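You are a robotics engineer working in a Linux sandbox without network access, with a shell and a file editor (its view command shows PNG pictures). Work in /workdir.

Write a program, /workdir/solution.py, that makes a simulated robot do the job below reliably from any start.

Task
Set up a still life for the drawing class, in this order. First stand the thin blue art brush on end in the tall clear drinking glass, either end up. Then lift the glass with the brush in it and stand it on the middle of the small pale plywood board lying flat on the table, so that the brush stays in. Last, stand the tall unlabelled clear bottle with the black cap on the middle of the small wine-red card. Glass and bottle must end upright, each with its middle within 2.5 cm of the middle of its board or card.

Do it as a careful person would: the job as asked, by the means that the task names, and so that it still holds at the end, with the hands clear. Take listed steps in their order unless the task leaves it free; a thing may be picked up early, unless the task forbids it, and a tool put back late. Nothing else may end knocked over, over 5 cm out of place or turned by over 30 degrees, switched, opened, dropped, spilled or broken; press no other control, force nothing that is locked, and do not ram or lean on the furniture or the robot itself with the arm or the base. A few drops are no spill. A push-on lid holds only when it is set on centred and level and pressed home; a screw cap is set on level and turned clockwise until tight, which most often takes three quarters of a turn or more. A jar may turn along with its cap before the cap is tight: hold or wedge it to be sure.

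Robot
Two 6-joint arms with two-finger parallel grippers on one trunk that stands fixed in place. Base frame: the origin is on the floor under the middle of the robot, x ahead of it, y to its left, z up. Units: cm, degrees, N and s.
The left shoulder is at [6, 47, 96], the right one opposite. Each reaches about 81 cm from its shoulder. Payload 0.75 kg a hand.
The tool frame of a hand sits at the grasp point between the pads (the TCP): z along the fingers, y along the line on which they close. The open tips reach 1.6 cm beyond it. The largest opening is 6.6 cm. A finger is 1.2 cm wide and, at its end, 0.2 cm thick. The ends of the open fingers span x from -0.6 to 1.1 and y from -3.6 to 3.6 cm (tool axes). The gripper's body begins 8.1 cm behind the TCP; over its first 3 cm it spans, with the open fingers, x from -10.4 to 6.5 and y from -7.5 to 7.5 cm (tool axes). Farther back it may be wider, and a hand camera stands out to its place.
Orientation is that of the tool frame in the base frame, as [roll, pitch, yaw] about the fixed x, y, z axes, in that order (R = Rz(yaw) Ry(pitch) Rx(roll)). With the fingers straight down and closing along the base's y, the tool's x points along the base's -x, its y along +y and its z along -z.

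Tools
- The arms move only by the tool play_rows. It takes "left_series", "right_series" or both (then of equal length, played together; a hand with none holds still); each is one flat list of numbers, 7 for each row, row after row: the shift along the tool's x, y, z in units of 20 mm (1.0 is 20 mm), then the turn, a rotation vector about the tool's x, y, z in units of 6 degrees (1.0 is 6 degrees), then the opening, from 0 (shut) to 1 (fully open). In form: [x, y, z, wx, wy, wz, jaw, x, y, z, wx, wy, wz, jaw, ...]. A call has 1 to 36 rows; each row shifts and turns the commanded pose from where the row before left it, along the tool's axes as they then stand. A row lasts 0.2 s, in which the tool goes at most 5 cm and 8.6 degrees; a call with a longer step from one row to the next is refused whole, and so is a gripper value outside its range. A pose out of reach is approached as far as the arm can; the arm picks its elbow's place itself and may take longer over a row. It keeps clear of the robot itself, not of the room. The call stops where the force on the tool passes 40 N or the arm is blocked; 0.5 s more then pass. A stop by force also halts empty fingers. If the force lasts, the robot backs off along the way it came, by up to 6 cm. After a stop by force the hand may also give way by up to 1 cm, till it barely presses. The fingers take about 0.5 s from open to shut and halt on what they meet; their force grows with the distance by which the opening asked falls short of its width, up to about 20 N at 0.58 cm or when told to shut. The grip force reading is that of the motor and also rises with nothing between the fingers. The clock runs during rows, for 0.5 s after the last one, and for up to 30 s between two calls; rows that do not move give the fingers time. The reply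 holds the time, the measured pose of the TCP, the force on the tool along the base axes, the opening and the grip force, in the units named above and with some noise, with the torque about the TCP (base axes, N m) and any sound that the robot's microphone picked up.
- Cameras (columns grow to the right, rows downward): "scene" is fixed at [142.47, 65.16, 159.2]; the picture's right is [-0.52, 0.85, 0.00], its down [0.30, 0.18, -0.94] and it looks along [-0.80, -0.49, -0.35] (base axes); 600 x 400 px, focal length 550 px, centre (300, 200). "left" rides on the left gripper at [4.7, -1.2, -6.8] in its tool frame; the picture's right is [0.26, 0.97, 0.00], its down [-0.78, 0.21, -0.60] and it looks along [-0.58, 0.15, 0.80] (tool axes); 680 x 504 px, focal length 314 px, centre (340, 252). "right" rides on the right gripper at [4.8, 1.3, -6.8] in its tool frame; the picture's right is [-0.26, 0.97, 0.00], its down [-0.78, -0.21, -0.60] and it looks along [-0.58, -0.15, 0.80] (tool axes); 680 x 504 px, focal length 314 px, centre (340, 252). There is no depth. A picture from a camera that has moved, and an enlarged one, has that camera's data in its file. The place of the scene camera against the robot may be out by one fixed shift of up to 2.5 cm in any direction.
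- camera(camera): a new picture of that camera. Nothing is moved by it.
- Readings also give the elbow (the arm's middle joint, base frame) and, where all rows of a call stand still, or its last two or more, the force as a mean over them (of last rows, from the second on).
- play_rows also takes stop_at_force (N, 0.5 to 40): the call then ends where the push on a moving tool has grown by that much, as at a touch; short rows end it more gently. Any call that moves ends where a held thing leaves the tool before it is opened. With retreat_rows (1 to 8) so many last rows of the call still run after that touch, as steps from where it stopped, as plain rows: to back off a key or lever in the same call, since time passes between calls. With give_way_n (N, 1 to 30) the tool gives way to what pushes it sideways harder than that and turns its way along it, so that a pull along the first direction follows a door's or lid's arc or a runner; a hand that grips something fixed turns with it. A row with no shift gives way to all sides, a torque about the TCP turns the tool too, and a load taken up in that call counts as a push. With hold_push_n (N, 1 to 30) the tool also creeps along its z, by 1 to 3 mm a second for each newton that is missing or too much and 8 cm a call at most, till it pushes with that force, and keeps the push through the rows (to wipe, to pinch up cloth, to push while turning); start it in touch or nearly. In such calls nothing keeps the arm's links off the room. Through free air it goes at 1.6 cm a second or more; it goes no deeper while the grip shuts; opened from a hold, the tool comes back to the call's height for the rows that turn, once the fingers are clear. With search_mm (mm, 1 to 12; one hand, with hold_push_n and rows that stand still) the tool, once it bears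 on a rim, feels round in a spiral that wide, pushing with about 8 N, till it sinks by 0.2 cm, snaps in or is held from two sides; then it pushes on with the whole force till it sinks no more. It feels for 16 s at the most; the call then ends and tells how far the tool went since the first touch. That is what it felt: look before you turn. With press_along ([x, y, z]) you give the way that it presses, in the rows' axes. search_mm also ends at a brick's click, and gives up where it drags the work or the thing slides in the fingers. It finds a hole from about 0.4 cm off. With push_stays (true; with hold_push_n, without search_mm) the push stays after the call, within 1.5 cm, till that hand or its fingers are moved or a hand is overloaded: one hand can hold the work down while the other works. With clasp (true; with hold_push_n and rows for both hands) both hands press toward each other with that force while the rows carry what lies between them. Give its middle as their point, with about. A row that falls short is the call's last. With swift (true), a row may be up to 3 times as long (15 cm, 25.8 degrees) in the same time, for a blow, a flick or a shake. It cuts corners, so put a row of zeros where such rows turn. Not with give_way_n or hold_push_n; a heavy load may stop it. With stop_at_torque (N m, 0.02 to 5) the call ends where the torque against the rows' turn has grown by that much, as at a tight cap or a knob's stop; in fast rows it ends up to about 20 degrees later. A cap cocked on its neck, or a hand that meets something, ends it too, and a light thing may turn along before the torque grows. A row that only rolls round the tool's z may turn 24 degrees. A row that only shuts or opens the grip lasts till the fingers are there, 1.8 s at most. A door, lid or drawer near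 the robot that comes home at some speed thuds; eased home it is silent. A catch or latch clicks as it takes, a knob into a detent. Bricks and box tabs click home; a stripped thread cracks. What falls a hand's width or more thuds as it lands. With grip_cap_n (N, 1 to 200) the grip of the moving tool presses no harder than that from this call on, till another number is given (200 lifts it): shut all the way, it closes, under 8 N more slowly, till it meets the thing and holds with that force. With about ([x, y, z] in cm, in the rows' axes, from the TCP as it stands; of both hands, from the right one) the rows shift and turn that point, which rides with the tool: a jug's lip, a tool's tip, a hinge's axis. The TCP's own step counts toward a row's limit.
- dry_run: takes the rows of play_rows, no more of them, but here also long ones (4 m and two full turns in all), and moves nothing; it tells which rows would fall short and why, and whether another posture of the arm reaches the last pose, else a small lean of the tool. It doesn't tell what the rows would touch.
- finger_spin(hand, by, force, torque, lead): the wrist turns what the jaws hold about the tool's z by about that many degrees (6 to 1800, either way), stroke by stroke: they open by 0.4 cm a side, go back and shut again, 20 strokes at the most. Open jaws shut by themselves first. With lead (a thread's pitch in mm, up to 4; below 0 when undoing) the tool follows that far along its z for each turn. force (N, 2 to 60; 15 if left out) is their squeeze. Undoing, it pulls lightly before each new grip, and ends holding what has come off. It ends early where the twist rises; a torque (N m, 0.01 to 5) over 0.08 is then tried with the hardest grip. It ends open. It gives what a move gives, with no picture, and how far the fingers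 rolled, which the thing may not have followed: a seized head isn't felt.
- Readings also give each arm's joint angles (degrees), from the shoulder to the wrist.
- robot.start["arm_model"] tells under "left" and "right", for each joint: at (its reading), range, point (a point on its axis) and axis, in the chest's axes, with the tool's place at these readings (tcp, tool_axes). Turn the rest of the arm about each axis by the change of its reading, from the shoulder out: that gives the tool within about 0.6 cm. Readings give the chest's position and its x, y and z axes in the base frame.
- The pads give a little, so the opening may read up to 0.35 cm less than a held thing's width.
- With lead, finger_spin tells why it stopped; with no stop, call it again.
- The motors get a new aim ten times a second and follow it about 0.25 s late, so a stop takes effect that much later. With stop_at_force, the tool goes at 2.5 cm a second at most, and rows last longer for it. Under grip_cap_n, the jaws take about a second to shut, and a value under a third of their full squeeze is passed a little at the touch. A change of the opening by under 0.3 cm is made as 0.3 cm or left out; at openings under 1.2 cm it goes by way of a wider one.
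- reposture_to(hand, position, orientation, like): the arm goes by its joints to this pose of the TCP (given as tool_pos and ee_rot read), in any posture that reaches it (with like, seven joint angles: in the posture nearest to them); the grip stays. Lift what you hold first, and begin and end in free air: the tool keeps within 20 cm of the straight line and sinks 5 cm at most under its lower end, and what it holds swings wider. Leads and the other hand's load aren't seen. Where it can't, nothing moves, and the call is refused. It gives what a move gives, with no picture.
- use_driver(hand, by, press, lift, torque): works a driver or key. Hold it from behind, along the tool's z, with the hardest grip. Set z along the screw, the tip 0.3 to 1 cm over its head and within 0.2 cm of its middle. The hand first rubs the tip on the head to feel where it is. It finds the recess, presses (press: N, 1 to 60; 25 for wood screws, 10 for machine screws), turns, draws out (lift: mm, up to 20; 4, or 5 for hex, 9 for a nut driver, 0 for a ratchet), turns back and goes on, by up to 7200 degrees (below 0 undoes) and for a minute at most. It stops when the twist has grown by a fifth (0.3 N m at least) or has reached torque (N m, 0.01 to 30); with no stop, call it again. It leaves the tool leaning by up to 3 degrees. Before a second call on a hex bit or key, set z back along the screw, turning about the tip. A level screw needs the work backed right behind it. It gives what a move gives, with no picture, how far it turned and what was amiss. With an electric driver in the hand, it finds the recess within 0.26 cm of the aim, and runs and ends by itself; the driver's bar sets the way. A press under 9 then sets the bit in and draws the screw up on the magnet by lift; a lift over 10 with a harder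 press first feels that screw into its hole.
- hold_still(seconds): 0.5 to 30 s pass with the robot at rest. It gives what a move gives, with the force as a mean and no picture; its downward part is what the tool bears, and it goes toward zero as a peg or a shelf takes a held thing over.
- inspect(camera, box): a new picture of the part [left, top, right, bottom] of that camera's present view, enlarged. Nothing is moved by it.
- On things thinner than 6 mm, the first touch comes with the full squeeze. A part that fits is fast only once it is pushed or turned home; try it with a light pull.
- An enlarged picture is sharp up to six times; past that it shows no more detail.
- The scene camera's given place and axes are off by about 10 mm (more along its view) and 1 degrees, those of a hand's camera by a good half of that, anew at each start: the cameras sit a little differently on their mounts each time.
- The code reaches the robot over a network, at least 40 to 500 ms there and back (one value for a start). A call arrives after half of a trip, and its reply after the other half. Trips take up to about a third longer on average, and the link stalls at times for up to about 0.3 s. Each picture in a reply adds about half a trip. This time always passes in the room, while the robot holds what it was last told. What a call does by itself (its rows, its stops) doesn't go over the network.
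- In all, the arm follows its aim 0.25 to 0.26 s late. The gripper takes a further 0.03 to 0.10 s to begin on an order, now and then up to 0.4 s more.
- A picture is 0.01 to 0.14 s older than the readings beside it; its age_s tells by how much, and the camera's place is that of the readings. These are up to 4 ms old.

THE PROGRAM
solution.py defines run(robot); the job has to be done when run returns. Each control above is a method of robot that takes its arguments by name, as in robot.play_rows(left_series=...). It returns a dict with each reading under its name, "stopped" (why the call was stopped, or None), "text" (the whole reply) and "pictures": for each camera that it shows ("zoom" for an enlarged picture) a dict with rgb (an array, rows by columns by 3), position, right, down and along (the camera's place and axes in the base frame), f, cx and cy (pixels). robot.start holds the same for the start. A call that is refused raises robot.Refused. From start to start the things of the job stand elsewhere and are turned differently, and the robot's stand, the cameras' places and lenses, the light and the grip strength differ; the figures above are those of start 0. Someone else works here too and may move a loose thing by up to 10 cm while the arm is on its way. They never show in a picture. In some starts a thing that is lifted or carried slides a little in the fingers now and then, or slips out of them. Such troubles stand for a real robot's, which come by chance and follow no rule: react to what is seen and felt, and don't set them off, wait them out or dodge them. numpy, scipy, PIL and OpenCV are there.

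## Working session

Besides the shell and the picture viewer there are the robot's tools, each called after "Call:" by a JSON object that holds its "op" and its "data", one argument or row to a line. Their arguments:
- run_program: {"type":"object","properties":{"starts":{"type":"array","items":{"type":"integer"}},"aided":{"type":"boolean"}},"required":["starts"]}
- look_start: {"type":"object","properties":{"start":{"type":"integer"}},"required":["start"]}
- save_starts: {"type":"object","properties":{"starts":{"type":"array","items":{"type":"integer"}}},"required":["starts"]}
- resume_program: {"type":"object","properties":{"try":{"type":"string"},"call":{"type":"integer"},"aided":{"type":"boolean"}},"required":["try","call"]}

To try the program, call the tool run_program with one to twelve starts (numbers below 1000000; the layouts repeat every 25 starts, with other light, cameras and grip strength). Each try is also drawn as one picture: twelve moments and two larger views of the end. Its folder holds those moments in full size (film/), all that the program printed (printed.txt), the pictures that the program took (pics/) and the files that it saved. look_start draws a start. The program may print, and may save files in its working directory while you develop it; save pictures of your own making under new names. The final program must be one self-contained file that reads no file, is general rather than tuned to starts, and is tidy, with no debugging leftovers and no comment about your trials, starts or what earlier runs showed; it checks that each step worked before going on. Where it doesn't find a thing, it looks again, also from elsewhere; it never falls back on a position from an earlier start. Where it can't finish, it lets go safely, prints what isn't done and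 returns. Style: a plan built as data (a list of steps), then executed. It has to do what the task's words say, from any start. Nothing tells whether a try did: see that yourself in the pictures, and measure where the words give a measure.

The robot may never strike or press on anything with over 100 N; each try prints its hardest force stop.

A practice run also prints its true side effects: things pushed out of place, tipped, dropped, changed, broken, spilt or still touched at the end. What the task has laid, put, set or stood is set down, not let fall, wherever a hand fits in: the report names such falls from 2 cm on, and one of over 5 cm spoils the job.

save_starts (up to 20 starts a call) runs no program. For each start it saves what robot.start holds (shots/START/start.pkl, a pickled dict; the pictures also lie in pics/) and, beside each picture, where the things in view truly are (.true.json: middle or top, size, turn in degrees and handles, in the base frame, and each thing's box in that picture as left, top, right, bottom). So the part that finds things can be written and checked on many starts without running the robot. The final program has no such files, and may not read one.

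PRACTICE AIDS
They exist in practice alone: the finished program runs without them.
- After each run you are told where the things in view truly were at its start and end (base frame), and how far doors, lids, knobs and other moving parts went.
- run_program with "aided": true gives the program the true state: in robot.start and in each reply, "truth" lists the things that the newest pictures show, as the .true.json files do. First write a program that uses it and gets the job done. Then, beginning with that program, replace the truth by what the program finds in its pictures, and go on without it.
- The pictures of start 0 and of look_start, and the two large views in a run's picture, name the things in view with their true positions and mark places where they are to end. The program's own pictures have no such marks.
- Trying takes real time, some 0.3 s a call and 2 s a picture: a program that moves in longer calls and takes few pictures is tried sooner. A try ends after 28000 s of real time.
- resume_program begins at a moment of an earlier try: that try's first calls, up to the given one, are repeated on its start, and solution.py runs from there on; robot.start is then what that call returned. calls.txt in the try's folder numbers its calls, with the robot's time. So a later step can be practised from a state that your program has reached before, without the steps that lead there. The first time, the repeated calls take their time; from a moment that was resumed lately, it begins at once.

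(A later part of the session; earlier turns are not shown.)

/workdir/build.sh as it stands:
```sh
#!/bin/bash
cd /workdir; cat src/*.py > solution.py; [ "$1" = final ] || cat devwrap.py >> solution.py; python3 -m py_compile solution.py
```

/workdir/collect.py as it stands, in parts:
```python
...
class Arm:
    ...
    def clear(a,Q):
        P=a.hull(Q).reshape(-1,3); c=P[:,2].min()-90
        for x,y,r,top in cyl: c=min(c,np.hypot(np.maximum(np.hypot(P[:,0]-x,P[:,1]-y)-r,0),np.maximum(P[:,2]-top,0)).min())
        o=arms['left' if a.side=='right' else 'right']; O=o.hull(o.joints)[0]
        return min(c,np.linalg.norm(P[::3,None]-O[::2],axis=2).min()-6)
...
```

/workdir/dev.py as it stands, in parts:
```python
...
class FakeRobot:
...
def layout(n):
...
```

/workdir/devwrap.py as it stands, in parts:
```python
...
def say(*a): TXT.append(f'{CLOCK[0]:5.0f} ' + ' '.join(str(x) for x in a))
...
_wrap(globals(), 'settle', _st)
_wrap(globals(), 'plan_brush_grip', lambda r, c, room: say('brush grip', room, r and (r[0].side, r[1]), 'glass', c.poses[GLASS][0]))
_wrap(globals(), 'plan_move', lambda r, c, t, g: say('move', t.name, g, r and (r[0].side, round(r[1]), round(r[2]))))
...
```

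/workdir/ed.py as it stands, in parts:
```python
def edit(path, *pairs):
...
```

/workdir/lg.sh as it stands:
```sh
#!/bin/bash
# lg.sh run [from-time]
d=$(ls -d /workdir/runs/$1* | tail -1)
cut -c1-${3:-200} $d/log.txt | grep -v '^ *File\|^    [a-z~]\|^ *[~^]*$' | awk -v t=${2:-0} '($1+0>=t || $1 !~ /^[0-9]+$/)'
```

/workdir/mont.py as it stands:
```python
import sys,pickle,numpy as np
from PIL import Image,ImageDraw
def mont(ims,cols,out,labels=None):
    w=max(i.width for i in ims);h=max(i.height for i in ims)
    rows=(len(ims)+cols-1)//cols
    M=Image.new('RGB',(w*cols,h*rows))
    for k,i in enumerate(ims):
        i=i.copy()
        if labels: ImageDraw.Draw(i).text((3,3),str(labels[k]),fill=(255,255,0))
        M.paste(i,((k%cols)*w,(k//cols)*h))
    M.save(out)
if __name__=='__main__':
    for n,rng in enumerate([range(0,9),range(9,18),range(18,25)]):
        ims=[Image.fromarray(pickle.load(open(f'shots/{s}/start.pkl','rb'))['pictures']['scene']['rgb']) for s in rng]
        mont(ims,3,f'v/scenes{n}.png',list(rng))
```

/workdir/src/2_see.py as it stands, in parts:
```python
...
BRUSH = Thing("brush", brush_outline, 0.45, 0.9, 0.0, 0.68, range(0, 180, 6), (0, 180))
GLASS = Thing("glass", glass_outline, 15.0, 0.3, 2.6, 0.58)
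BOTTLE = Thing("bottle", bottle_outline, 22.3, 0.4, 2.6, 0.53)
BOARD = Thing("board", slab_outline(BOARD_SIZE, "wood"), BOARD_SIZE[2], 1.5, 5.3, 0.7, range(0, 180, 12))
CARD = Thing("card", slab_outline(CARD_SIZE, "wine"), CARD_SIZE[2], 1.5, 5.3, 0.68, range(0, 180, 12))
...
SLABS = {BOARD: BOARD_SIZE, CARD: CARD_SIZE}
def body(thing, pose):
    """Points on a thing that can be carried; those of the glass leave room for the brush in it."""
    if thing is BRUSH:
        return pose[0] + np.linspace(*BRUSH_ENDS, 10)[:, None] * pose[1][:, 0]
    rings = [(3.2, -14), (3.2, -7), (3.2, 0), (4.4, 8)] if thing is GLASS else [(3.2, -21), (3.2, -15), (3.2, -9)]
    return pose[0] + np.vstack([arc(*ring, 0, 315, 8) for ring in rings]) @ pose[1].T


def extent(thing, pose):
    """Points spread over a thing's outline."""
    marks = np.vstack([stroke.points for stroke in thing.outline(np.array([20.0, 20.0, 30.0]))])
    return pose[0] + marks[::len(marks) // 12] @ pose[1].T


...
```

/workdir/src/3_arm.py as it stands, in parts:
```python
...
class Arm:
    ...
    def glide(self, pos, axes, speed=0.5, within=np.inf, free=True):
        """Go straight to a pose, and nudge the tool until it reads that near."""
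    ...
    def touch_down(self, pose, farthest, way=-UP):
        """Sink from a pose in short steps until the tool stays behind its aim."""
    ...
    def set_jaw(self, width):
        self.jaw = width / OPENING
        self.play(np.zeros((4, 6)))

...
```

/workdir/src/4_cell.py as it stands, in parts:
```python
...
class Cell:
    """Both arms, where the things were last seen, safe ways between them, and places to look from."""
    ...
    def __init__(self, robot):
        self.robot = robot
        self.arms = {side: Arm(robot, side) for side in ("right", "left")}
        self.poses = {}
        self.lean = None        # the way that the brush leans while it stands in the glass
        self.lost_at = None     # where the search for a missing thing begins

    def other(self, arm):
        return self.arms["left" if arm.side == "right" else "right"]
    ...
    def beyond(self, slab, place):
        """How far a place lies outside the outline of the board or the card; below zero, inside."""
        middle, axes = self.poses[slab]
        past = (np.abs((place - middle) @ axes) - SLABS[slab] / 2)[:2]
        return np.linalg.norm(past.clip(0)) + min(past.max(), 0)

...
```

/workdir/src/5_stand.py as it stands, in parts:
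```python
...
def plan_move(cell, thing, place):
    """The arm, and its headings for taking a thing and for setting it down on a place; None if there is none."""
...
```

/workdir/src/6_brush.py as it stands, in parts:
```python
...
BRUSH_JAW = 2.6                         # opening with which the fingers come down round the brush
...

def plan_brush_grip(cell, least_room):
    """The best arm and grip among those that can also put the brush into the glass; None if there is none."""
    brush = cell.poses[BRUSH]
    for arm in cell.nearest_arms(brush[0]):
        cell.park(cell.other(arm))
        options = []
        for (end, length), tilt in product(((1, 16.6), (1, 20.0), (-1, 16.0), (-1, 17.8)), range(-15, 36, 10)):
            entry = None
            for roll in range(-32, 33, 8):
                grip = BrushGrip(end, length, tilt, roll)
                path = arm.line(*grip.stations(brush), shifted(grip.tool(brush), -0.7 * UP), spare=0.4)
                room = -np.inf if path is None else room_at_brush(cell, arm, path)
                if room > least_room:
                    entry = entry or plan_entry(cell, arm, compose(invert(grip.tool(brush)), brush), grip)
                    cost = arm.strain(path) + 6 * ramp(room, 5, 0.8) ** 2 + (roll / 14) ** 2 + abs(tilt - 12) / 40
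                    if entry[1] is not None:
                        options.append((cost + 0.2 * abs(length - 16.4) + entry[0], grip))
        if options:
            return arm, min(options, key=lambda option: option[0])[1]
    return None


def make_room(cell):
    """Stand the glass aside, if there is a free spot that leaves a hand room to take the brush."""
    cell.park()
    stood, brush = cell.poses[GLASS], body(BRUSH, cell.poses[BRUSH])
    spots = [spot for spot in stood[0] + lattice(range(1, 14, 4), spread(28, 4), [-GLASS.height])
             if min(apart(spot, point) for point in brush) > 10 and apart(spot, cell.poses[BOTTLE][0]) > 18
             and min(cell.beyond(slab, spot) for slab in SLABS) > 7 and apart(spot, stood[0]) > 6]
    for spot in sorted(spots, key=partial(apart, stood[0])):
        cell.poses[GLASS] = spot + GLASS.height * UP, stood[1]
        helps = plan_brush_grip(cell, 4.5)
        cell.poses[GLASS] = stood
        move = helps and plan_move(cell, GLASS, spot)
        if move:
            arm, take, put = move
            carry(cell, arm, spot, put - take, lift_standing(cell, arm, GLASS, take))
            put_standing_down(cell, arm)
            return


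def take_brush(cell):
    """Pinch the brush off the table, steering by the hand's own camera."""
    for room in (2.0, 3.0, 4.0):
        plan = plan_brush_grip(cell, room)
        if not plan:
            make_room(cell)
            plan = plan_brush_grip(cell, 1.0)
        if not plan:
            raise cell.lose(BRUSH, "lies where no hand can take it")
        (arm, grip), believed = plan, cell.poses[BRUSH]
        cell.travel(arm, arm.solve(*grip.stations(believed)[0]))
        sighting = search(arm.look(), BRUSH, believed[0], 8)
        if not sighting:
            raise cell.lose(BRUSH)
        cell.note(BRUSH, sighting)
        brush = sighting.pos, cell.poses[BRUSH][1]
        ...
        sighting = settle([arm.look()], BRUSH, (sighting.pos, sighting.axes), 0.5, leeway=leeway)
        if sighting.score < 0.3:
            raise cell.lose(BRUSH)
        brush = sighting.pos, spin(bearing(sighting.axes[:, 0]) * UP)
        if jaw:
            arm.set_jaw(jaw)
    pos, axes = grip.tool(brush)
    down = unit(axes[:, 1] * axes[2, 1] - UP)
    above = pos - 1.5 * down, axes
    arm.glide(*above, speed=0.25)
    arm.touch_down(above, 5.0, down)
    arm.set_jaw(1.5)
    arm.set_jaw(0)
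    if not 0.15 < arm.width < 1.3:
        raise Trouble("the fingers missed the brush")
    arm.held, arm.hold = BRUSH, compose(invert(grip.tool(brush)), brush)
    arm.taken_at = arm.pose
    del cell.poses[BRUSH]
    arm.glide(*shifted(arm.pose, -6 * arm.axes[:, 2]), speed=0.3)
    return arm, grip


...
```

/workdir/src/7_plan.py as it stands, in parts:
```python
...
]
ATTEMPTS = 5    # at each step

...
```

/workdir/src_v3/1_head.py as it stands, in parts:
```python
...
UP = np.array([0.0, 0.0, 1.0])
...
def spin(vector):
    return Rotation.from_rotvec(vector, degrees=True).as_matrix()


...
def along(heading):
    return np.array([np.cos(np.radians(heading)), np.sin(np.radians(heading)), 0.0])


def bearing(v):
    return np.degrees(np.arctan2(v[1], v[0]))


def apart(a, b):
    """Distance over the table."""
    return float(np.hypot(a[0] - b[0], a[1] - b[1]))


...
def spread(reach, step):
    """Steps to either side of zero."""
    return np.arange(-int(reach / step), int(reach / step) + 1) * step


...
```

```bash
cd /workdir && ./lg.sh 025_start78 0 190 | grep -v "touch\| [rl] to" | head -150
```

```text
    0 DO stand the brush in the glass
    6   v0 board wide 0.61 [43.86 -5.07 90.05] lean [0.3 1.9] place [44.1 -3.7 91.8] NO true [46.2 -4.4 90.9]
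    6   v0 card wide 0.86 [40.5  15.54 86.48] lean [-0.4  2.8] place [40.2 17.7 90.2]  true [44.1 14.  90.1]
    6   v0 glass wide 0.61 [ 43.71 -24.9  106.  ] lean [ 0.2 -1.1] place [ 43.8 -25.4 105.4]  true [ 45.2 -25.3  97.5]
    6   v0 bottle wide 0.27 [ 39.83 -48.9  113.8 ] lean [7.5 0.2] place [ 42.3 -48.8 113.1] NO true [ 63.5  30.5 101.4]
    6   v0 brush wide 0.86 [ 63.39 -29.94  90.23] lean [0.3 0.2] place [ 63.6 -29.8  90.4]  true [ 61.4 -34.4  90.5]
   23   v1 board wide 0.79 [45.54 -4.76 93.62] lean [0.1 1.6] place [45.6 -3.7 91.9]  true [46.2 -4.4 90.9]
   23   v1 bottle wide 0.80 [ 63.38  30.47 111.95] lean [0.1 0. ] place [ 63.4  30.5 112. ]  true [ 63.5  30.5 101.4]
   34   v2 board near 0.90 [46.37 -5.63 91.09] lean [0.6 2.2] place [46.7 -4.6 91.5]  true [46.2 -4.4 90.9]
   37   v3 card near 0.98 [44.37 13.42 90.91] lean [0.5 1.2] place [44.6 13.9 90.5]  true [44.1 14.  90.1]
   40   v4 glass near 0.88 [ 44.48 -25.98 105.02] lean [1. 2.] place [ 44.8 -25.3 105.4]  true [ 45.2 -25.3  97.5]
   44   v5 bottle near 0.72 [ 63.58  30.85 113.37] lean [-0.4  3. ] place [ 63.5  31.4 112.4]  true [ 63.5  30.5 101.4]
   48   v6 brush near 0.97 [ 63.9  -33.41  89.29] lean [2.3 0.4] place [ 65.  -33.2  90.1]  true [ 61.4 -34.4  90.5]
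   54 brush grip 2.0 ('right', BrushGrip(end=-1, length=16.0, tilt=15, roll=0)) glass [ 44.82 -25.31 105.  ]
   57   v7 brush near 0.58 [ 61.76 -33.57  90.36] lean [0.2 0.1] place [ 61.8 -33.5  90.4]  true [ 61.4 -34.4  90.5]
   60   v8 settle brush 0.60 [ 61.72 -33.67  90.26] yaw -147.2 lean [0.3 0.2] true [ 61.4 -34.4  90.5]
   61 right jaw 2.6 -> 2.59 [ 53.82 -38.39  96.34] brush[ 54.3 -30.8  90.5]
   63   v9 settle brush 0.00 [ 61.72 -33.67  90.26] yaw -147.2 lean [0.3 0.2] true [ 54.3 -30.8  90.5]
   63 TROUBLE the brush isn't where it was
   72 right jaw 6.6 -> 6.59 [ 53.07 -39.89 115.2 ] brush[ 54.3 -30.8  90.5]
   72 CHECK stand the brush in the glass
   74   v10 glass near 0.85 [ 43.68 -25.78 105.05] lean [1.7 0.5] place [ 44.3 -25.6 105.5]  true [ 45.2 -25.3  97.5]
   80   v11 glass near 0.71 [ 45.03 -27.   105.48] lean [1.  2.3] place [ 45.4 -26.3 105.5]  true [ 45.2 -25.3  97.5]
   80   v[11, 10] brush 0.00 ends [[42.2, -23.4, 113.5], [42.8, -27.1, 91.3]] true [ 54.3 -30.8  90.5]
   88   v12 glass near 0.45 [ 46.04 -25.33 103.41] lean [1.9 2.1] place [ 46.4 -24.9 104.7] NO true [ 45.2 -25.3  97.5]
   88   v12 glass wide 0.25 [ 73.05  11.68 105.03] lean [-0.1  0.2] place [ 73.   11.7 105.1] NO true [ 45.2 -25.3  97.5]
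   88   v12 glass near 0.54 [ 44.14 -26.17 104.34] lean [1.3 2.3] place [ 44.4 -25.7 105.3]  true [ 45.2 -25.3  97.5]
   88   v[12, 10] brush 0.00 ends [[43.6, -20.4, 112.8], [44.1, -27.3, 91.4]] true [ 54.3 -30.8  90.5]
   88   v[12, 11] brush 0.06 ends [[42.3, -21.2, 112.9], [44.9, -27.5, 91.4]] true [ 54.3 -30.8  90.5]
   88   -> False
   88 DO stand the brush in the glass
   98   v13 brush wide 0.79 [ 54.7  -30.81  90.21] lean [0.4 0.2] place [ 55.  -30.6  90.4]  true [ 54.3 -30.8  90.5]
  102   v14 brush near 0.99 [ 56.79 -28.42  89.96] lean [0.7 0.6] place [ 57.1 -28.1  90.3]  true [ 54.3 -30.8  90.5]
  102 brush grip 2.0 ('right', BrushGrip(end=-1, length=16.0, tilt=15, roll=32)) glass [ 44.82 -25.31 105.  ]
  109   v15 brush near 0.98 [ 56.86 -28.47  89.77] lean [1.2 0.8] place [ 57.2 -28.2  90.3]  true [ 54.3 -30.8  90.5]
  112   v16 settle brush 0.94 [ 57.24 -28.61  89.82] yaw -156.8 lean [1.1 0.9] true [ 54.3 -30.8  90.5]
  114 right jaw 2.6 -> 2.59 [ 49.77 -35.15  95.16] brush[ 54.3 -30.8  90.5] glass[ 45.2 -25.3  97.5]
  115   v17 settle brush 0.90 [ 57.46 -28.64  89.91] yaw -156.8 lean [1.  0.8] true [ 54.3 -30.8  90.5]
  122 right jaw 1.5 -> 1.46 [ 51.18 -32.98  92.06] brush[ 54.3 -30.8  90.5] glass[ 45.2 -25.3  97.5]
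  123 right jaw 0 -> 0.64 [ 51.1  -32.71  92.09] brush[ 54.2 -30.7  90.6] glass[ 45.2 -25.3  97.5]
  125 STOP call 50 stopped in row 4 (right hand): the held thing left the tool; the commanded pose is now the measured one | clock: 124.9 left_tool_pos: [29.76, 46.8, 116.34] left_ee_rot: [1
  125 TROUBLE the right arm fell short: stopped in row 4 (right hand): the held thing left the tool; the commanded pose is now the measured one
  126 right jaw 2.6 -> 2.59 [ 51.01 -34.    93.24] brush[ 54.3 -30.7  90.5] glass[ 45.2 -25.3  97.5]
  136 right jaw 6.6 -> 6.59 [ 50.33 -39.18 113.51] brush[ 54.3 -30.7  90.5]
  136 CHECK stand the brush in the glass
  138   v18 glass near 0.81 [ 43.78 -25.72 104.86] lean [1.7 0.4] place [ 44.4 -25.6 105.4]  true [ 45.2 -25.3  97.5]
  144   v19 glass near 0.69 [ 45.01 -27.01 105.45] lean [0.9 2.1] place [ 45.3 -26.4 105.5]  true [ 45.2 -25.3  97.5]
  144   v[19, 18] brush 0.00 ends [[42.6, -22.3, 113.3], [42.7, -27.5, 91.4]] true [ 54.3 -30.7  90.5]
  151   v20 glass near 0.69 [ 43.77 -25.9  105.55] lean [ 0.8 -0.1] place [ 43.9 -25.9 105.5]  true [ 45.2 -25.3  97.5]
  151   v[20, 18] brush 0.01 ends [[47.0, -26.0, 113.9], [46.9, -27.4, 91.4]] true [ 54.3 -30.7  90.5]
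  151   v[20, 19] brush 0.00 ends [[47.8, -21.3, 112.6], [43.4, -27.9, 91.6]] true [ 54.3 -30.7  90.5]
  151   -> False
  151 DO stand the brush in the glass
  162   v21 brush wide 0.74 [ 54.22 -29.39  90.34] lean [0.2 0. ] place [ 54.4 -29.4  90.4]  true [ 54.3 -30.7  90.5]
  166   v22 brush near 0.98 [ 57.51 -27.69  90.42] lean [0. 0.] place [ 57.5 -27.7  90.5]  true [ 54.3 -30.7  90.5]
  166 brush grip 2.0 ('right', BrushGrip(end=-1, length=16.0, tilt=5, roll=32)) glass [ 44.82 -25.31 105.  ]
  173   v23 brush near 0.98 [ 56.68 -28.75  89.76] lean [1.2 0.8] place [ 57.1 -28.5  90.2]  true [ 54.3 -30.7  90.5]
  176   v24 settle brush 0.91 [ 57.06 -28.81  89.88] yaw -157.4 lean [1.  0.8] true [ 54.3 -30.7  90.5]
  178 right jaw 2.6 -> 2.59 [ 50.5  -34.8   95.26] brush[ 54.3 -30.7  90.5] glass[ 45.2 -25.3  97.5]
  179   v25 settle brush 0.88 [ 57.25 -28.83  89.96] yaw -157.5 lean [0.8 0.8] true [ 54.3 -30.7  90.5]
  187 right jaw 1.5 -> 1.49 [ 51.   -33.13  92.04] brush[ 54.3 -30.7  90.5] glass[ 45.2 -25.3  97.5]
  188 right jaw 0 -> 0.0 [ 50.99 -32.38  92.27] brush[ 54.2 -30.1  90.5] glass[ 45.2 -25.3  97.5]
  188 TROUBLE the fingers missed the brush
  190 right jaw 2.6 -> 2.43 [ 50.78 -31.94  92.3 ] brush[ 54.2 -29.9  90.4] glass[ 45.2 -25.3  97.5]
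  199 right jaw 6.6 -> 6.59 [ 51.78 -36.92 112.79] brush[ 54.2 -29.9  90.4]
  199 CHECK stand the brush in the glass
  199   -> False
  199 DO stand the brush in the glass
  199 brush grip 2.0 ('right', BrushGrip(end=-1, length=16.0, tilt=15, roll=32)) glass [ 44.82 -25.31 105.  ]
  201   v26 brush near 0.99 [ 56.78 -27.44  89.65] lean [1.3 0.8] place [ 57.2 -27.2  90.2]  true [ 54.2 -29.9  90.4]
  204   v27 settle brush 0.92 [ 57.15 -27.77  89.81] yaw -156.1 lean [1.  0.9] true [ 54.2 -29.9  90.4]
  206 right jaw 2.6 -> 2.59 [ 49.94 -34.05  95.28] brush[ 54.2 -29.9  90.4] glass[ 45.2 -25.3  97.5]
  208   v28 settle brush 0.90 [ 57.36 -27.77  89.91] yaw -156.3 lean [0.8 0.8] true [ 54.2 -29.9  90.4]
  215 STOP call 98 stopped in row 1 (right hand): the force on the tool passed its limit at 40 N (the readings are from after the stop); the commanded pose is now the measured one | clock: 2
  215 TROUBLE the right arm fell short: stopped in row 1 (right hand): the force on the tool passed its limit at 40 N (the readings are from after the stop); the commanded pose is now the me
  216 right jaw 2.6 -> 2.48 [ 50.8  -31.85  92.31] brush[ 54.2 -29.9  90.4] glass[ 45.2 -25.3  97.5]
  225 right jaw 6.6 -> 6.54 [ 50.49 -37.1  112.84] brush[ 54.2 -29.9  90.4]
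  225 CHECK stand the brush in the glass
  225   -> False
  225 DO stand the brush in the glass
  227 brush grip 2.0 None glass [ 44.82 -25.31 105.  ]
  227 brush grip 4.5 ('right', BrushGrip(end=-1, length=16.0, tilt=15, roll=-24)) glass [ 53.82 -41.31 105.  ]
  227 move glass [ 53.82 -41.31  90.  ] ('right', -6, -21)
  235   v29 glass near 0.76 [ 45.56 -26.72 106.01] lean [-0.8  2.4] place [ 45.4 -26.3 105.6]  true [ 45.2 -25.3  97.5]
  238   v30 glass near 0.75 [ 45.81 -26.21 105.86] lean [-0.6  2.4] place [ 45.7 -25.9 105.7]  true [ 45.2 -25.3  97.5]
  241   v31 glass near 0.78 [ 45.76 -25.86 105.8 ] lean [-0.7  2.7] place [ 45.7 -25.7 105.7]  true [ 45.2 -25.3  97.5]
  245 right jaw 0 -> 6.18 [ 45.41 -25.65 102.25] brush[ 54.2 -29.9  90.4] glass[ 45.2 -25.2  97.5]
  245   v32 glass near 0.78 [ 45.89 -25.6  105.71] lean [-0.8  2.7] place [ 45.9 -25.5 105.6]  true [ 45.2 -25.2  97.5]
  249   v33 glass near 0.78 [ 45.8  -25.45 107.08] lean [-1.1  3. ] place [ 45.7 -25.2 107. ]  true [ 45.2 -24.9  98.9]
  249 TROUBLE the glass has slid in the fingers
  251 right jaw 0 -> 6.21 [ 45.35 -25.45 105.92] brush[ 54.2 -29.9  90.4] glass[ 45.2 -24.9  99. ]
  260 right jaw 6.6 -> 6.59 [ 45.18 -25.38 104.17] brush[ 54.2 -29.9  90.4] glass[ 45.1 -25.   97.5]
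  263   v34 glass near 0.75 [ 45.52 -25.47 105.87] lean [-1.2  2.7] place [ 45.4 -25.3 105.6]  true [ 45.1 -25.   97.5]
  274 CHECK stand the brush in the glass
  274   -> False
```

View /workdir/runs/025_start78/film.png

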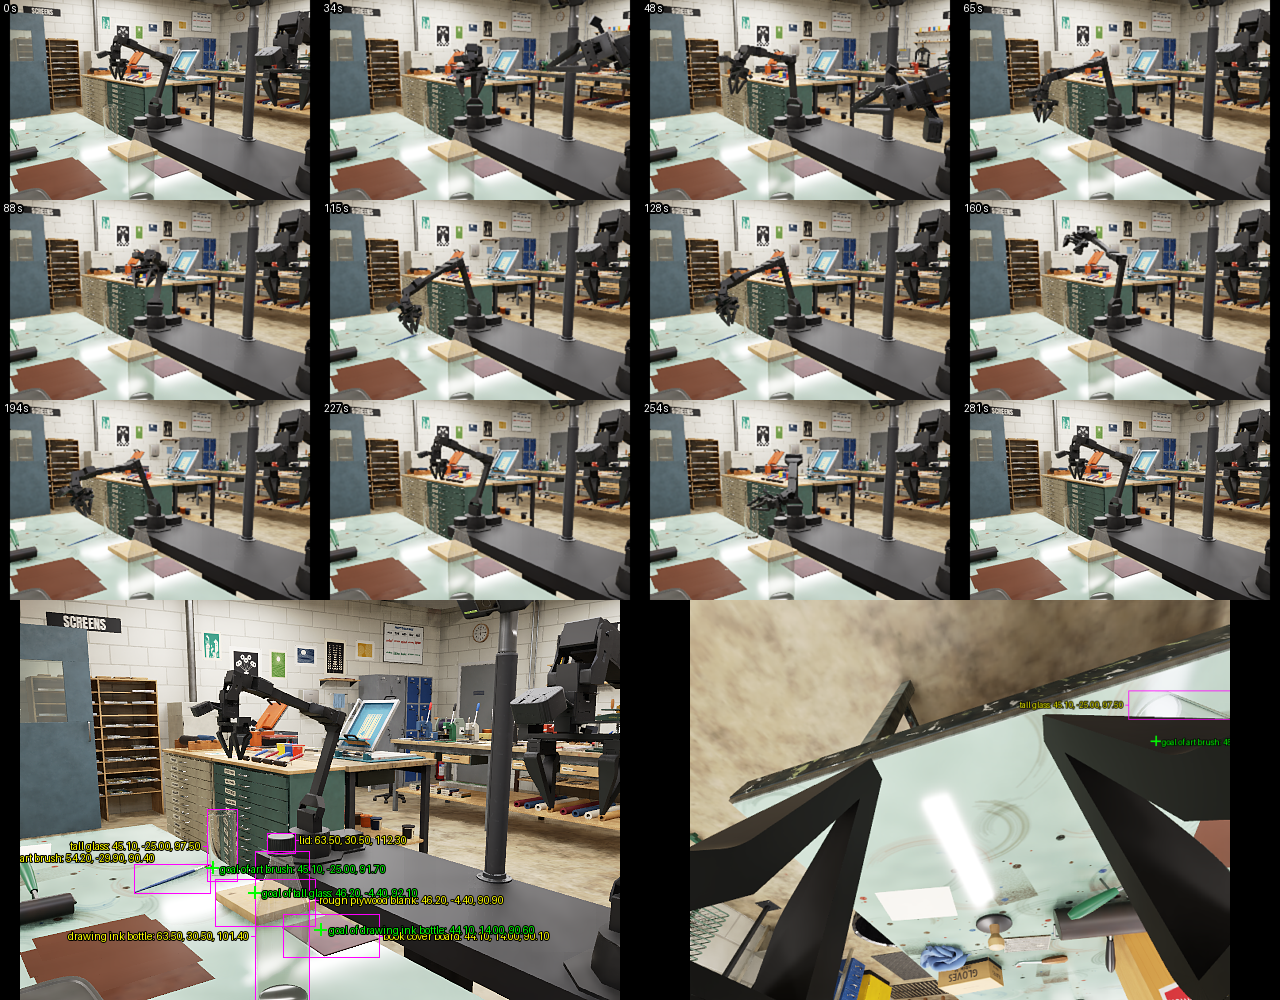

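```bash
cd /workdir && ./lg.sh 025_start78 114 150 | awk '$1<=126 || ($1>=179 && $1<=190) || ($1>=208 && $1<=216)' | cut -c1-130 | head -70; echo; for d in runs/02[0-5]_start*; do [ -f $d/log.txt ] && awk -v d=$d '/brush grip/ {g=$0} /jaw 1.5/ {getline n; split(n,a," "); match(g,/end=.*roll=-?[0-9]+/); printf "%s %s w=%s\n", substr(d,6), substr(g,RSTART,RLENGTH), a[6]}' $d/log.txt; done | grep -v "roll=0 \|roll=-\?8 "
```

```text
  114 right jaw 2.6 -> 2.59 [ 49.77 -35.15  95.16] brush[ 54.3 -30.8  90.5] glass[ 45.2 -25.3  97.5]
  115     r to [ 50.33 -33.45  92.58] off [-0.03 -0.01  0.05]   brush[ 54.3 -30.8  90.5] glass[ 45.2 -25.3  97.5]
  115   v17 settle brush 0.90 [ 57.46 -28.64  89.91] yaw -156.8 lean [1.  0.8] true [ 54.3 -30.8  90.5]
  117     r to [ 50.93 -32.95  92.14] off [0.21 0.06 0.22]   brush[ 54.3 -30.8  90.5] glass[ 45.2 -25.3  97.5]
  118     r to [ 50.81 -32.65  91.63] off [ 0.41 -0.25  0.71] touch  brush[ 54.3 -30.8  90.5] glass[ 45.2 -25.3  97.5]
  119     r to [ 50.74 -32.51  91.37] off [ 0.47 -0.39  0.97] touch  brush[ 54.3 -30.8  90.5] glass[ 45.2 -25.3  97.5]
  120     r to [ 50.68 -32.36  91.12] off [ 0.53 -0.54  1.22] touch  brush[ 54.3 -30.8  90.5] glass[ 45.2 -25.3  97.5]
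  122 right jaw 1.5 -> 1.46 [ 51.18 -32.98  92.06] brush[ 54.3 -30.8  90.5] glass[ 45.2 -25.3  97.5]
  123 right jaw 0 -> 0.64 [ 51.1  -32.71  92.09] brush[ 54.2 -30.7  90.6] glass[ 45.2 -25.3  97.5]
  125 STOP call 50 stopped in row 4 (right hand): the held thing left the tool; the commanded pose is now the measured one | clock
  125 TROUBLE the right arm fell short: stopped in row 4 (right hand): the held thing left the tool; the commanded pose is now the
  126 right jaw 2.6 -> 2.59 [ 51.01 -34.    93.24] brush[ 54.3 -30.7  90.5] glass[ 45.2 -25.3  97.5]
  179     r to [ 50.63 -33.38  92.69] off [-0.08  0.04 -0.05]   brush[ 54.3 -30.7  90.5] glass[ 45.2 -25.3  97.5]
  179   v25 settle brush 0.88 [ 57.25 -28.83  89.96] yaw -157.5 lean [0.8 0.8] true [ 54.3 -30.7  90.5]
  180     r to [ 50.86 -32.98  92.18] off [ 0.06 -0.09  0.13]   brush[ 54.3 -30.7  90.5] glass[ 45.2 -25.3  97.5]
  182     r to [ 50.74 -32.69  91.67] off [ 0.23 -0.39  0.66] touch  brush[ 54.3 -30.7  90.5] glass[ 45.2 -25.3  97.5]
  183     r to [ 50.68 -32.54  91.42] off [ 0.3  -0.54  0.9 ] touch  brush[ 54.3 -30.7  90.5] glass[ 45.2 -25.3  97.5]
  184     r to [ 50.61 -32.39  91.16] off [ 0.37 -0.7   1.15] touch  brush[ 54.3 -30.7  90.5] glass[ 45.2 -25.3  97.5]
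  185     r to [ 50.55 -32.25  90.91] off [ 0.43 -0.84  1.4 ] touch  brush[ 54.3 -30.7  90.5] glass[ 45.2 -25.3  97.5]
  187 right jaw 1.5 -> 1.49 [ 51.   -33.13  92.04] brush[ 54.3 -30.7  90.5] glass[ 45.2 -25.3  97.5]
  188 right jaw 0 -> 0.0 [ 50.99 -32.38  92.27] brush[ 54.2 -30.1  90.5] glass[ 45.2 -25.3  97.5]
  188 TROUBLE the fingers missed the brush
  190 right jaw 2.6 -> 2.43 [ 50.78 -31.94  92.3 ] brush[ 54.2 -29.9  90.4] glass[ 45.2 -25.3  97.5]
  208     r to [ 50.29 -32.69  92.57] off [-0.08  0.    0.  ]   brush[ 54.2 -29.9  90.4] glass[ 45.2 -25.3  97.5]
  208   v28 settle brush 0.90 [ 57.36 -27.77  89.91] yaw -156.3 lean [0.8 0.8] true [ 54.2 -29.9  90.4]
  209     r to [ 50.87 -32.14  92.14] off [-0.01 -0.03  0.21]   brush[ 54.2 -29.9  90.4] glass[ 45.2 -25.3  97.5]
  210     r to [ 50.74 -31.85  91.63] off [ 0.16 -0.36  0.69] touch  brush[ 54.2 -29.9  90.4] glass[ 45.2 -25.3  97.5]
  212     r to [ 50.68 -31.7   91.38] off [ 0.22 -0.5   0.93] touch  brush[ 54.2 -29.9  90.4] glass[ 45.2 -25.3  97.5]
  213     r to [ 50.61 -31.56  91.12] off [ 0.29 -0.64  1.19] touch  brush[ 54.2 -29.9  90.4] glass[ 45.2 -25.3  97.5]
  214     r to [ 50.55 -31.41  90.87] off [ 0.35 -0.79  1.44] touch  brush[ 54.2 -29.9  90.4] glass[ 45.2 -25.3  97.5]
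  215 STOP call 98 stopped in row 1 (right hand): the force on the tool passed its limit at 40 N (the readings are from after the 
  215 TROUBLE the right arm fell short: stopped in row 1 (right hand): the force on the tool passed its limit at 40 N (the reading
  216 right jaw 2.6 -> 2.48 [ 50.8  -31.85  92.31] brush[ 54.2 -29.9  90.4] glass[ 45.2 -25.3  97.5]

022_start51 end=-1, length=16.0, tilt=5, roll=16 w=0.7
023_start50 end=-1, length=17.8, tilt=-5, roll=24 w=0.58
023_start55 end=-1, length=16.0, tilt=5, roll=16 w=0.7
023_start56 end=-1, length=16.0, tilt=15, roll=24 w=0.67
024_start55 end=-1, length=17.8, tilt=15, roll=24 w=0.62
024_start55 end=-1, length=16.0, tilt=5, roll=24 w=0.7
024_start63 end=-1, length=16.0, tilt=5, roll=-16 w=0.77
024_start68 end=1, length=20.0, tilt=-15, roll=24 w=0.0
024_start68 end=1, length=16.6, tilt=-5, roll=24 w=0.42
024_start68 end=-1, length=16.0, tilt=5, roll=-16 w=0.71
025_start75 end=1, length=16.6, tilt=-5, roll=-16 w=0.48
025_start76 end=-1, length=16.0, tilt=5, roll=16 w=0.65
025_start78 end=-1, length=16.0, tilt=15, roll=32 w=0.64
025_start78 end=-1, length=16.0, tilt=5, roll=32 w=0.0
025_start80 end=-1, length=16.0, tilt=5, roll=16 w=0.71
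```

```bash
cd /workdir && cp -r src src_v4 && cat > ed1.py <<'EOF'
from ed import edit
edit('src/6_brush.py',
 ('''def plan_brush_grip(cell, least_room):''', '''def plan_brush_grip(cell, least_room, most_roll):'''),
 ('''            for roll in range(-32, 33, 8):''', '''            for roll in spread(most_roll, 8):'''),
 ('''        helps = plan_brush_grip(cell, 4.5)''', '''        helps = plan_brush_grip(cell, 4.5, 8)'''),
 ('''    """Pinch the brush off the table, steering by the hand's own camera."""
    for room in (2.0, 3.0, 4.0):
        plan = plan_brush_grip(cell, room)
        if not plan:
            make_room(cell)
            plan = plan_brush_grip(cell, 1.0)
''', '''    """Pinch the brush off the table, steering by the hand's own camera.  A slanting pinch gets one chance."""
    for room in (2.0, 3.0, 4.0):
        plan = plan_brush_grip(cell, room, 16 if cell.pinches else 24)
        if not plan:
            make_room(cell)
            plan = plan_brush_grip(cell, 2.0, 16) or plan_brush_grip(cell, 1.0, 32)
'''),
 ('''    above = pos - 1.5 * down, axes
    arm.glide(*above, speed=0.25)
    arm.touch_down(above, 5.0, down)
    arm.set_jaw(1.5)
    arm.set_jaw(0)
''', '''    above = pos - (1.7 + BRUSH_JAW / 2 * np.tan(np.radians(abs(grip.roll)))) * down, axes
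    arm.glide(*above, speed=0.25)
    arm.touch_down(above, 5.5, down)
    cell.pinches += 1
    for jaw in (1.7, 1.2, 0):
        arm.set_jaw(jaw)
'''))
edit('src/4_cell.py', ('''        self.lost_at = None     # where the search for a missing thing begins
''', '''        self.lost_at = None     # where the search for a missing thing begins
        self.pinches = 0        # how often the fingers have shut on the brush
'''))
edit('src/7_plan.py', ('ATTEMPTS = 5 ', 'ATTEMPTS = 8 '))
edit('devwrap.py', ("lambda r, c, room: say('brush grip', room,", "lambda r, c, room, roll: say('brush grip', room, roll,"))
EOF
python ed1.py && cat p6.py | head -60
```

```text
from dev import *
import dev
from multiprocessing import Pool
Cell.park=lambda s,*a:None
MOVED=[]
dev.lift_standing=lambda c,a,t,h: 0
def _carry(c,arm,spot,sw,l): MOVED.append(spot); c.poses[GLASS]=spot+15*UP,np.eye(3)
dev.carry=_carry; dev.put_standing_down=lambda c,a:None
def job(a):
    n,seed=a; rng=np.random.default_rng(seed*100+n)
    c=Cell(FakeRobot(n)); c.poses=layout(n); p,R=q=c.poses[BRUSH]
    while seed>2:
        q=p+along(rng.uniform(0,360))*rng.uniform(4,10),spin(rng.uniform(-10,10)*UP)@R; B=body(BRUSH,q)
        if B[:,0].min()>41 and B[:,0].max()<78 and min(apart(b,c.poses[GLASS][0]) for b in B)>3.8 and min(c.beyond(BOARD,b) for b in B)>.7: break
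    c.poses[BRUSH]=q
    for th,(p,R) in c.poses.items(): c.poses[th]=(p+np.r_[rng.uniform(-1.5,1.5,2),0],R)
    tag='moved' if seed>2 else 'base'
    if plan_brush_grip(c,2): return n,tag,'ok'
    info=f'{c.poses[BRUSH][0][:2]} {bearing(c.poses[BRUSH][1][:,0]):.0f} glass {c.poses[GLASS][0][:2]}'; t=time.time()
    MOVED.clear(); make_room(c); r=plan_brush_grip(c,1); t=time.time()-t; del c.poses[BRUSH]
    return n,tag,('room' if MOVED else 'tight') if r else 'FAIL',info,MOVED[:],r and r[1],bool(plan_move(c,GLASS,c.poses[BOARD][0])),round(t)
with Pool(2) as p: Q=p.map(job,[(n,s) for n in range(25) for s in range(16)])
for q in Q:
    if q[2]!='ok': print(q)
from collections import Counter
print(Counter(q[1:3] for q in Q))
```

```bash
cd /workdir && nproc && sed -i 's/if plan_brush_grip(c,2): return/if plan_brush_grip(c,2,int(sys.argv[1])): return/; s/r=plan_brush_grip(c,1);/r=plan_brush_grip(c,2,16) or plan_brush_grip(c,1,32);/; s/^import dev$/import dev, sys/' p6.py && ./build.sh && cat dev.py | head -30 && time OMP_NUM_THREADS=1 timeout 560 python p6.py 16 | cut -c1-220 | tail -70
```

```text
2
import glob,pickle,time,sys,os,json
from dataclasses import replace
import numpy as np
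np.set_printoptions(precision=2,suppress=True,linewidth=200)
exec(''.join(open(f).read() for f in sorted(glob.glob('/workdir/src/*.py'))))
from mont import mont,Image,ImageDraw
NAMES={'brush':'art brush','glass':'tall glass','bottle':'drawing ink bottle','board':'rough plywood blank','card':'book cover board'}
THINGS={t.name:t for t in (BRUSH,GLASS,BOTTLE,BOARD,CARD)}
def mkview(raw,lens):
    pic,(p,R),_,w=raw
    return View(pic,(p+R@lens[0],R@lens[1]),p+finger_corners(w)@R.T)
def draw(pic,view,items,z=2,box=None):
    im=Image.fromarray(pic['rgb']); 
    if box is None: box=(0,0,im.width,im.height)
    box=[int(b) for b in box]; im=im.crop(box).resize((int((box[2]-box[0])*z),int((box[3]-box[1])*z)),Image.BICUBIC); d=ImageDraw.Draw(im)
    for th,s in items:
        if s is None: continue
        for st in th.outline((view.eye-s.pos)@s.axes):
            for u in (view.project(s.pos+st.points@s.axes.T)+.5-box[:2])*z: d.ellipse([u[0]-1,u[1]-1,u[0]+1,u[1]+1],fill=(255,0,0))
    return im
def around(pic,view,th,s,size=270):
    U=np.vstack([view.project(s.pos+st.points@s.axes.T) for st in th.outline((view.eye-s.pos)@s.axes)]); c=(U.max(0)+U.min(0))/2; h=int(min(300,np.ptp(U,axis=0).max()/2+12)); c=c.astype(int)
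    return draw(pic,view,[(th,s)],size/2/h,(c[0]-h,c[1]-h,c[0]+h,c[1]+h))
def lenses(st,log):
    out={}
    for side in('left','right'):
        L=[raw for tag,sd,raw in log if sd==side]; br=np.max([st['pictures'][side]['rgb'].mean(2),L[0][0]['rgb'].mean(2)],0).astype(np.float32)
        out[side]=fit_lens(L[0][0],br,L[0][2],L[0][3])[0]
    return out
def rundir(r):
(1, 'moved', 'room', '[ 60.16 -20.04] -157 glass [ 45.2 -22.3]', [array([ 46.2, -38.3,  90. ])], BrushGrip(end=-1, length=16.0, tilt=5, roll=np.int64(0)), True, 1)
(1, 'moved', 'room', '[ 57.96 -22.39] -159 glass [ 44.76 -20.9 ]', [array([ 49.76, -12.9 ,  90.  ])], BrushGrip(end=-1, length=17.8, tilt=15, roll=np.int64(8)), True, 0)
(2, 'moved', 'room', '[ 57.31 -28.97] -137 glass [ 44.97 -32.37]', [array([ 45.97, -24.37,  90.  ])], BrushGrip(end=-1, length=17.8, tilt=25, roll=np.int64(8)), True, 1)
(3, 'moved', 'room', '[ 59.97 -29.37] -155 glass [ 45.71 -26.14]', [array([ 46.71, -18.14,  90.  ])], BrushGrip(end=-1, length=16.0, tilt=15, roll=np.int64(0)), True, 1)
(5, 'moved', 'tight', '[ 74.47 -34.25] 119 glass [ 52.73 -12.07]', [], BrushGrip(end=-1, length=16.0, tilt=15, roll=np.int64(24)), True, 0)
(5, 'moved', 'tight', '[ 72.38 -28.78] 123 glass [52.09 -9.71]', [], BrushGrip(end=-1, length=16.0, tilt=5, roll=np.int64(24)), True, 0)
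(5, 'moved', 'tight', '[ 71.64 -20.51] 131 glass [53.87 -9.57]', [], BrushGrip(end=-1, length=16.0, tilt=-5, roll=np.int64(32)), True, 0)
(5, 'moved', 'tight', '[ 68.51 -20.25] 122 glass [ 53.22 -11.66]', [], BrushGrip(end=1, length=16.6, tilt=5, roll=np.int64(-32)), True, 0)
(5, 'moved', 'room', '[ 64.37 -23.08] 139 glass [ 53.62 -12.02]', [array([ 54.62, -32.02,  90.  ])], BrushGrip(end=-1, length=16.0, tilt=25, roll=np.int64(8)), True, 0)
(6, 'moved', 'room', '[ 59.26 -16.52] -134 glass [ 46.07 -23.62]', [array([ 47.07, -39.62,  90.  ])], BrushGrip(end=-1, length=16.0, tilt=15, roll=np.int64(-8)), True, 1)
(6, 'moved', 'room', '[ 56.69 -20.88] -132 glass [ 45.8  -25.36]', [array([ 50.8 , -41.36,  90.  ])], BrushGrip(end=-1, length=16.0, tilt=5, roll=np.int64(0)), True, 1)
(6, 'moved', 'room', '[ 62.18 -14.34] -136 glass [ 46.52 -25.13]', [array([ 47.52, -33.13,  90.  ])], BrushGrip(end=-1, length=16.0, tilt=5, roll=np.int64(-8)), True, 0)
(8, 'moved', 'room', '[ 69.81 -27.72] 67 glass [ 55.93 -27.  ]', [array([ 56.93, -51.  ,  90.  ])], BrushGrip(end=1, length=16.6, tilt=15, roll=np.int64(-16)), True, 0)
(8, 'moved', 'room', '[ 66.86 -28.06] 64 glass [ 55.07 -27.75]', [array([ 56.07, -47.75,  90.  ])], BrushGrip(end=1, length=16.6, tilt=15, roll=np.int64(-8)), True, 0)
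(13, 'moved', 'room', '[ 66.45 -20.64] -151 glass [59.88 -8.58]', [array([ 68.88, -36.58,  90.  ])], BrushGrip(end=-1, length=16.0, tilt=5, roll=np.int64(-8)), True, 1)
(13, 'moved', 'room', '[ 59.43 -15.99] -150 glass [57.8  -6.22]', [array([ 66.8 , -26.22,  90.  ])], BrushGrip(end=-1, length=16.0, tilt=5, roll=np.int64(0)), True, 1)
(13, 'moved', 'room', '[ 62.35 -19.81] -151 glass [60.23 -6.99]', [array([ 69.23, -30.99,  90.  ])], BrushGrip(end=-1, length=16.0, tilt=5, roll=np.int64(0)), True, 1)
(14, 'moved', 'room', '[ 64.83 -27.1 ] 21 glass [ 60.95 -25.3 ]', [array([ 65.95, -41.3 ,  90.  ])], BrushGrip(end=1, length=16.6, tilt=15, roll=np.int64(-8)), True, 0)
(14, 'moved', 'room', '[ 63.78 -29.69] 15 glass [ 60.65 -24.32]', [array([ 61.65, -44.32,  90.  ])], BrushGrip(end=1, length=16.6, tilt=15, roll=np.int64(-8)), True, 1)
(15, 'moved', 'room', '[ 54.85 -15.45] 56 glass [56.93 -4.04]', [array([ 65.93, -24.04,  90.  ])], BrushGrip(end=1, length=16.6, tilt=5, roll=np.int64(-8)), True, 0)
(18, 'base', 'tight', '[60.74 -9.71] -83 glass [ 50.03 -13.55]', [], BrushGrip(end=-1, length=16.0, tilt=15, roll=np.int64(-16)), True, 0)
(18, 'base', 'FAIL', '[ 60.89 -10.73] -83 glass [ 51.6  -12.29]', [], None, True, 0)
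(18, 'moved', 'tight', '[ 66.55 -13.35] -74 glass [ 50.9 -11.3]', [], BrushGrip(end=-1, length=16.0, tilt=15, roll=np.int64(-32)), True, 0)
(18, 'moved', 'tight', '[ 67.39 -16.11] -78 glass [ 49.5 -13. ]', [], BrushGrip(end=-1, length=16.0, tilt=15, roll=np.int64(-24)), True, 0)
(18, 'moved', 'tight', '[ 64.69 -12.04] -81 glass [ 51.36 -13.21]', [], BrushGrip(end=-1, length=17.8, tilt=15, roll=np.int64(-24)), True, 0)
(18, 'moved', 'tight', '[ 66.11 -14.89] -83 glass [ 51.17 -11.54]', [], BrushGrip(end=-1, length=16.0, tilt=15, roll=np.int64(-24)), True, 0)
(18, 'moved', 'tight', '[ 66.04 -12.53] -74 glass [ 51.68 -14.07]', [], BrushGrip(end=-1, length=17.8, tilt=15, roll=np.int64(-32)), True, 0)
Counter({('moved', 'ok'): 300, ('base', 'ok'): 73, ('moved', 'room'): 16, ('moved', 'tight'): 9, ('base', 'tight'): 1, ('base', 'FAIL'): 1})
real	1m8.144s
user	2m8.802s
sys	0m2.101s
```

```bash
cd /workdir && sed -n 30,80p dev.py && cat > p8.py <<'EOF'
from dev import *
for n in range(25):
    L=layout(n)
    print(n, ' '.join(f"{t.name[:5]} {p[0]:.0f},{p[1]:.0f}" + (f"/{bearing(R[:,0]):.0f}" if t is BRUSH else '') for t,(p,R) in L.items()))
EOF
python p8.py
```

```text
def rundir(r):
    return sorted(glob.glob(f'/workdir/runs/{r}*'))[-1]
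def runlog(r):
    L=pickle.load(open(rundir(r)+'/log.pkl','rb')); V=[e for e in L if e[0]=='view']; return L,V
def viewof(e,pose=None):
    v=View(e[1],e[2],e[3])
    if pose is not None: v.eye,v.axes=pose
    return v
class FakeRobot:
    def __init__(s,n=0): s.start=pickle.load(open(f'/workdir/shots/{n}/start.pkl','rb'))
def layout(n):
    out={}
    for cam in('scene','left','right'):
        for x in json.load(open(f'/workdir/shots/{n}/pics/000_{cam}.true.json'))['things']:
            for k,v in NAMES.items():
                if x['name']==v:
                    th=THINGS[k]; R=spin(x['yaw']*UP); p=np.array([*x['centre'][:2],x['foot_top_z'][0]+th.height])
                    if th is BRUSH: p=p-2.9*R[:,0]
                    out[th]=(p,R)
    return out
0 brush 63,-30/131 glass 45,-28 board 56,-5 bottl 62,13 card 46,14
1 brush 63,-24/-154 glass 44,-21 board 55,0 bottl 68,33 card 45,23
2 brush 63,-23/-144 glass 44,-32 board 48,-4 bottl 71,13 card 46,12
3 brush 64,-33/-150 glass 45,-25 board 46,-4 bottl 64,30 card 44,14
4 brush 62,-32/53 glass 56,-15 board 54,6 bottl 59,34 card 46,30
5 brush 68,-28/129 glass 53,-11 board 59,3 bottl 69,21 card 54,21
6 brush 62,-23/-133 glass 46,-25 board 52,-3 bottl 54,23 card 47,13
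7 brush 58,-37/-7 glass 49,-19 board 51,-5 bottl 69,12 card 47,21
8 brush 64,-37/73 glass 55,-27 board 63,-8 bottl 65,29 card 50,18
9 brush 53,-43/115 glass 48,-22 board 50,-9 bottl 55,25 card 54,11
10 brush 48,-21/32 glass 43,-5 board 46,12 bottl 61,33 card 47,32
11 brush 56,-30/-20 glass 50,-12 board 51,7 bottl 72,31 card 45,25
12 brush 62,-40/89 glass 52,-30 board 58,-11 bottl 60,8 card 50,23
13 brush 61,-24/-142 glass 59,-8 board 50,8 bottl 61,34 card 47,29
14 brush 59,-35/21 glass 60,-24 board 52,-10 bottl 72,16 card 54,21
15 brush 55,-24/59 glass 56,-5 board 59,9 bottl 70,37 card 51,27
16 brush 57,-45/97 glass 46,-27 board 55,-6 bottl 52,24 card 47,11
17 brush 55,-20/-82 glass 43,-23 board 55,6 bottl 61,28 card 46,28
18 brush 59,-11/-83 glass 51,-13 board 57,6 bottl 58,42 card 46,35
19 brush 66,-44/132 glass 44,-35 board 56,-10 bottl 50,18 card 45,6
20 brush 63,-27/-129 glass 45,-23 board 56,-6 bottl 62,12 card 46,12
21 brush 66,-39/174 glass 49,-25 board 48,-8 bottl 57,19 card 47,8
22 brush 64,-37/152 glass 57,-16 board 58,4 bottl 66,34 card 50,24
23 brush 46,-33/27 glass 58,-18 board 56,-2 bottl 55,34 card 49,19
24 brush 62,-35/-131 glass 43,-38 board 55,-8 bottl 49,18 card 47,8
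```

```bash
cd /workdir && cat > p9.py <<'EOF'
from dev import *
import dev, sys
from multiprocessing import Pool
Cell.park=lambda s,*a:None
MOVED=[]
dev.lift_standing=lambda c,a,t,h: 0
def _carry(c,arm,spot,sw,l): MOVED.append(spot); c.poses[GLASS]=spot+15*UP,np.eye(3)
dev.carry=_carry; dev.put_standing_down=lambda c,a:None
def jitter(c,n,rng):
    while True:
        c.poses={t:(p+np.r_[rng.normal(0,3,2),0],spin(rng.uniform(0,360)*UP)) for t,(p,R) in layout(n).items()}
        P=c.poses; B=body(BRUSH,P[BRUSH]); g,b=P[GLASS][0],P[BOTTLE][0]
        ok=B[:,0].min()>41 and B[:,0].max()<76 and min(apart(x,g) for x in B)>6 and min(c.beyond(BOARD,x) for x in B)>2
        ok=ok and all(c.beyond(s,q)>5 for s in SLABS for q in (g,b)) and min(c.beyond(BOARD,x) for x in extent(CARD,P[CARD]))>2
        ok=ok and all(43<P[t][0][0]<hi for t,hi in ((GLASS,61),(BOARD,63),(CARD,56),(BOTTLE,73)))
        if ok: return
def job(a):
    n,seed=a; rng=np.random.default_rng(seed*100+n)
    c=Cell(FakeRobot(n)); jitter(c,n,rng)
    info=' '.join(f"{t.name[:5]} {p[0]:.0f},{p[1]:.0f}" + (f"/{bearing(R[:,0]):.0f}" if t is BRUSH else '') for t,(p,R) in c.poses.items())
    r=plan_brush_grip(c,2,16); s1='ok'
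    if not r:
        if plan_brush_grip(c,2,24): s1='roll'
        else:
            MOVED.clear(); make_room(c); r=plan_brush_grip(c,2,16) or plan_brush_grip(c,1,32); s1=('room' if MOVED else 'tight') if r else 'FAIL'
    del c.poses[BRUSH]
    s2=plan_move(c,GLASS,c.poses[BOARD][0]); c.poses[GLASS]=c.poses[BOARD][0]+15*UP,np.eye(3); c.lean=along(rng.uniform(0,60))
    s3=plan_move(c,BOTTLE,c.poses[CARD][0])
    return s1,bool(s2),bool(s3),n,seed,info
if __name__=='__main__':
    with Pool(2) as p: Q=p.map(job,[(n,s) for n in range(25) for s in range(int(sys.argv[1]))])
    for q in Q:
        if q[0] in('FAIL','tight') or not(q[1] and q[2]): print(q)
    from collections import Counter
    for k in range(3): print(Counter(q[k] for q in Q))
EOF
time OMP_NUM_THREADS=1 timeout 560 python p9.py 12 | cut -c1-200 | tail -70
```

```text
('ok', False, True, 4, 6, 'brush 64,-32/39 glass 53,-15 board 57,10 bottl 59,28 card 44,30')
('ok', False, True, 4, 8, 'brush 63,-27/-122 glass 54,-15 board 55,13 bottl 63,36 card 46,31')
('tight', True, True, 6, 8, 'brush 68,-19/113 glass 48,-28 board 53,1 bottl 53,24 card 44,14')
('room', False, True, 18, 3, 'brush 64,-10/36 glass 49,-13 board 62,8 bottl 59,43 card 46,29')
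('room', False, True, 18, 7, 'brush 60,-9/-13 glass 49,-13 board 60,9 bottl 60,44 card 45,41')
('ok', False, True, 22, 3, 'brush 58,-38/-122 glass 59,-15 board 60,9 bottl 68,31 card 50,25')
Counter({'ok': 271, 'room': 15, 'roll': 13, 'tight': 1})
Counter({True: 295, False: 5})
Counter({True: 300})
real	1m14.988s
user	2m16.984s
sys	0m1.501s
```

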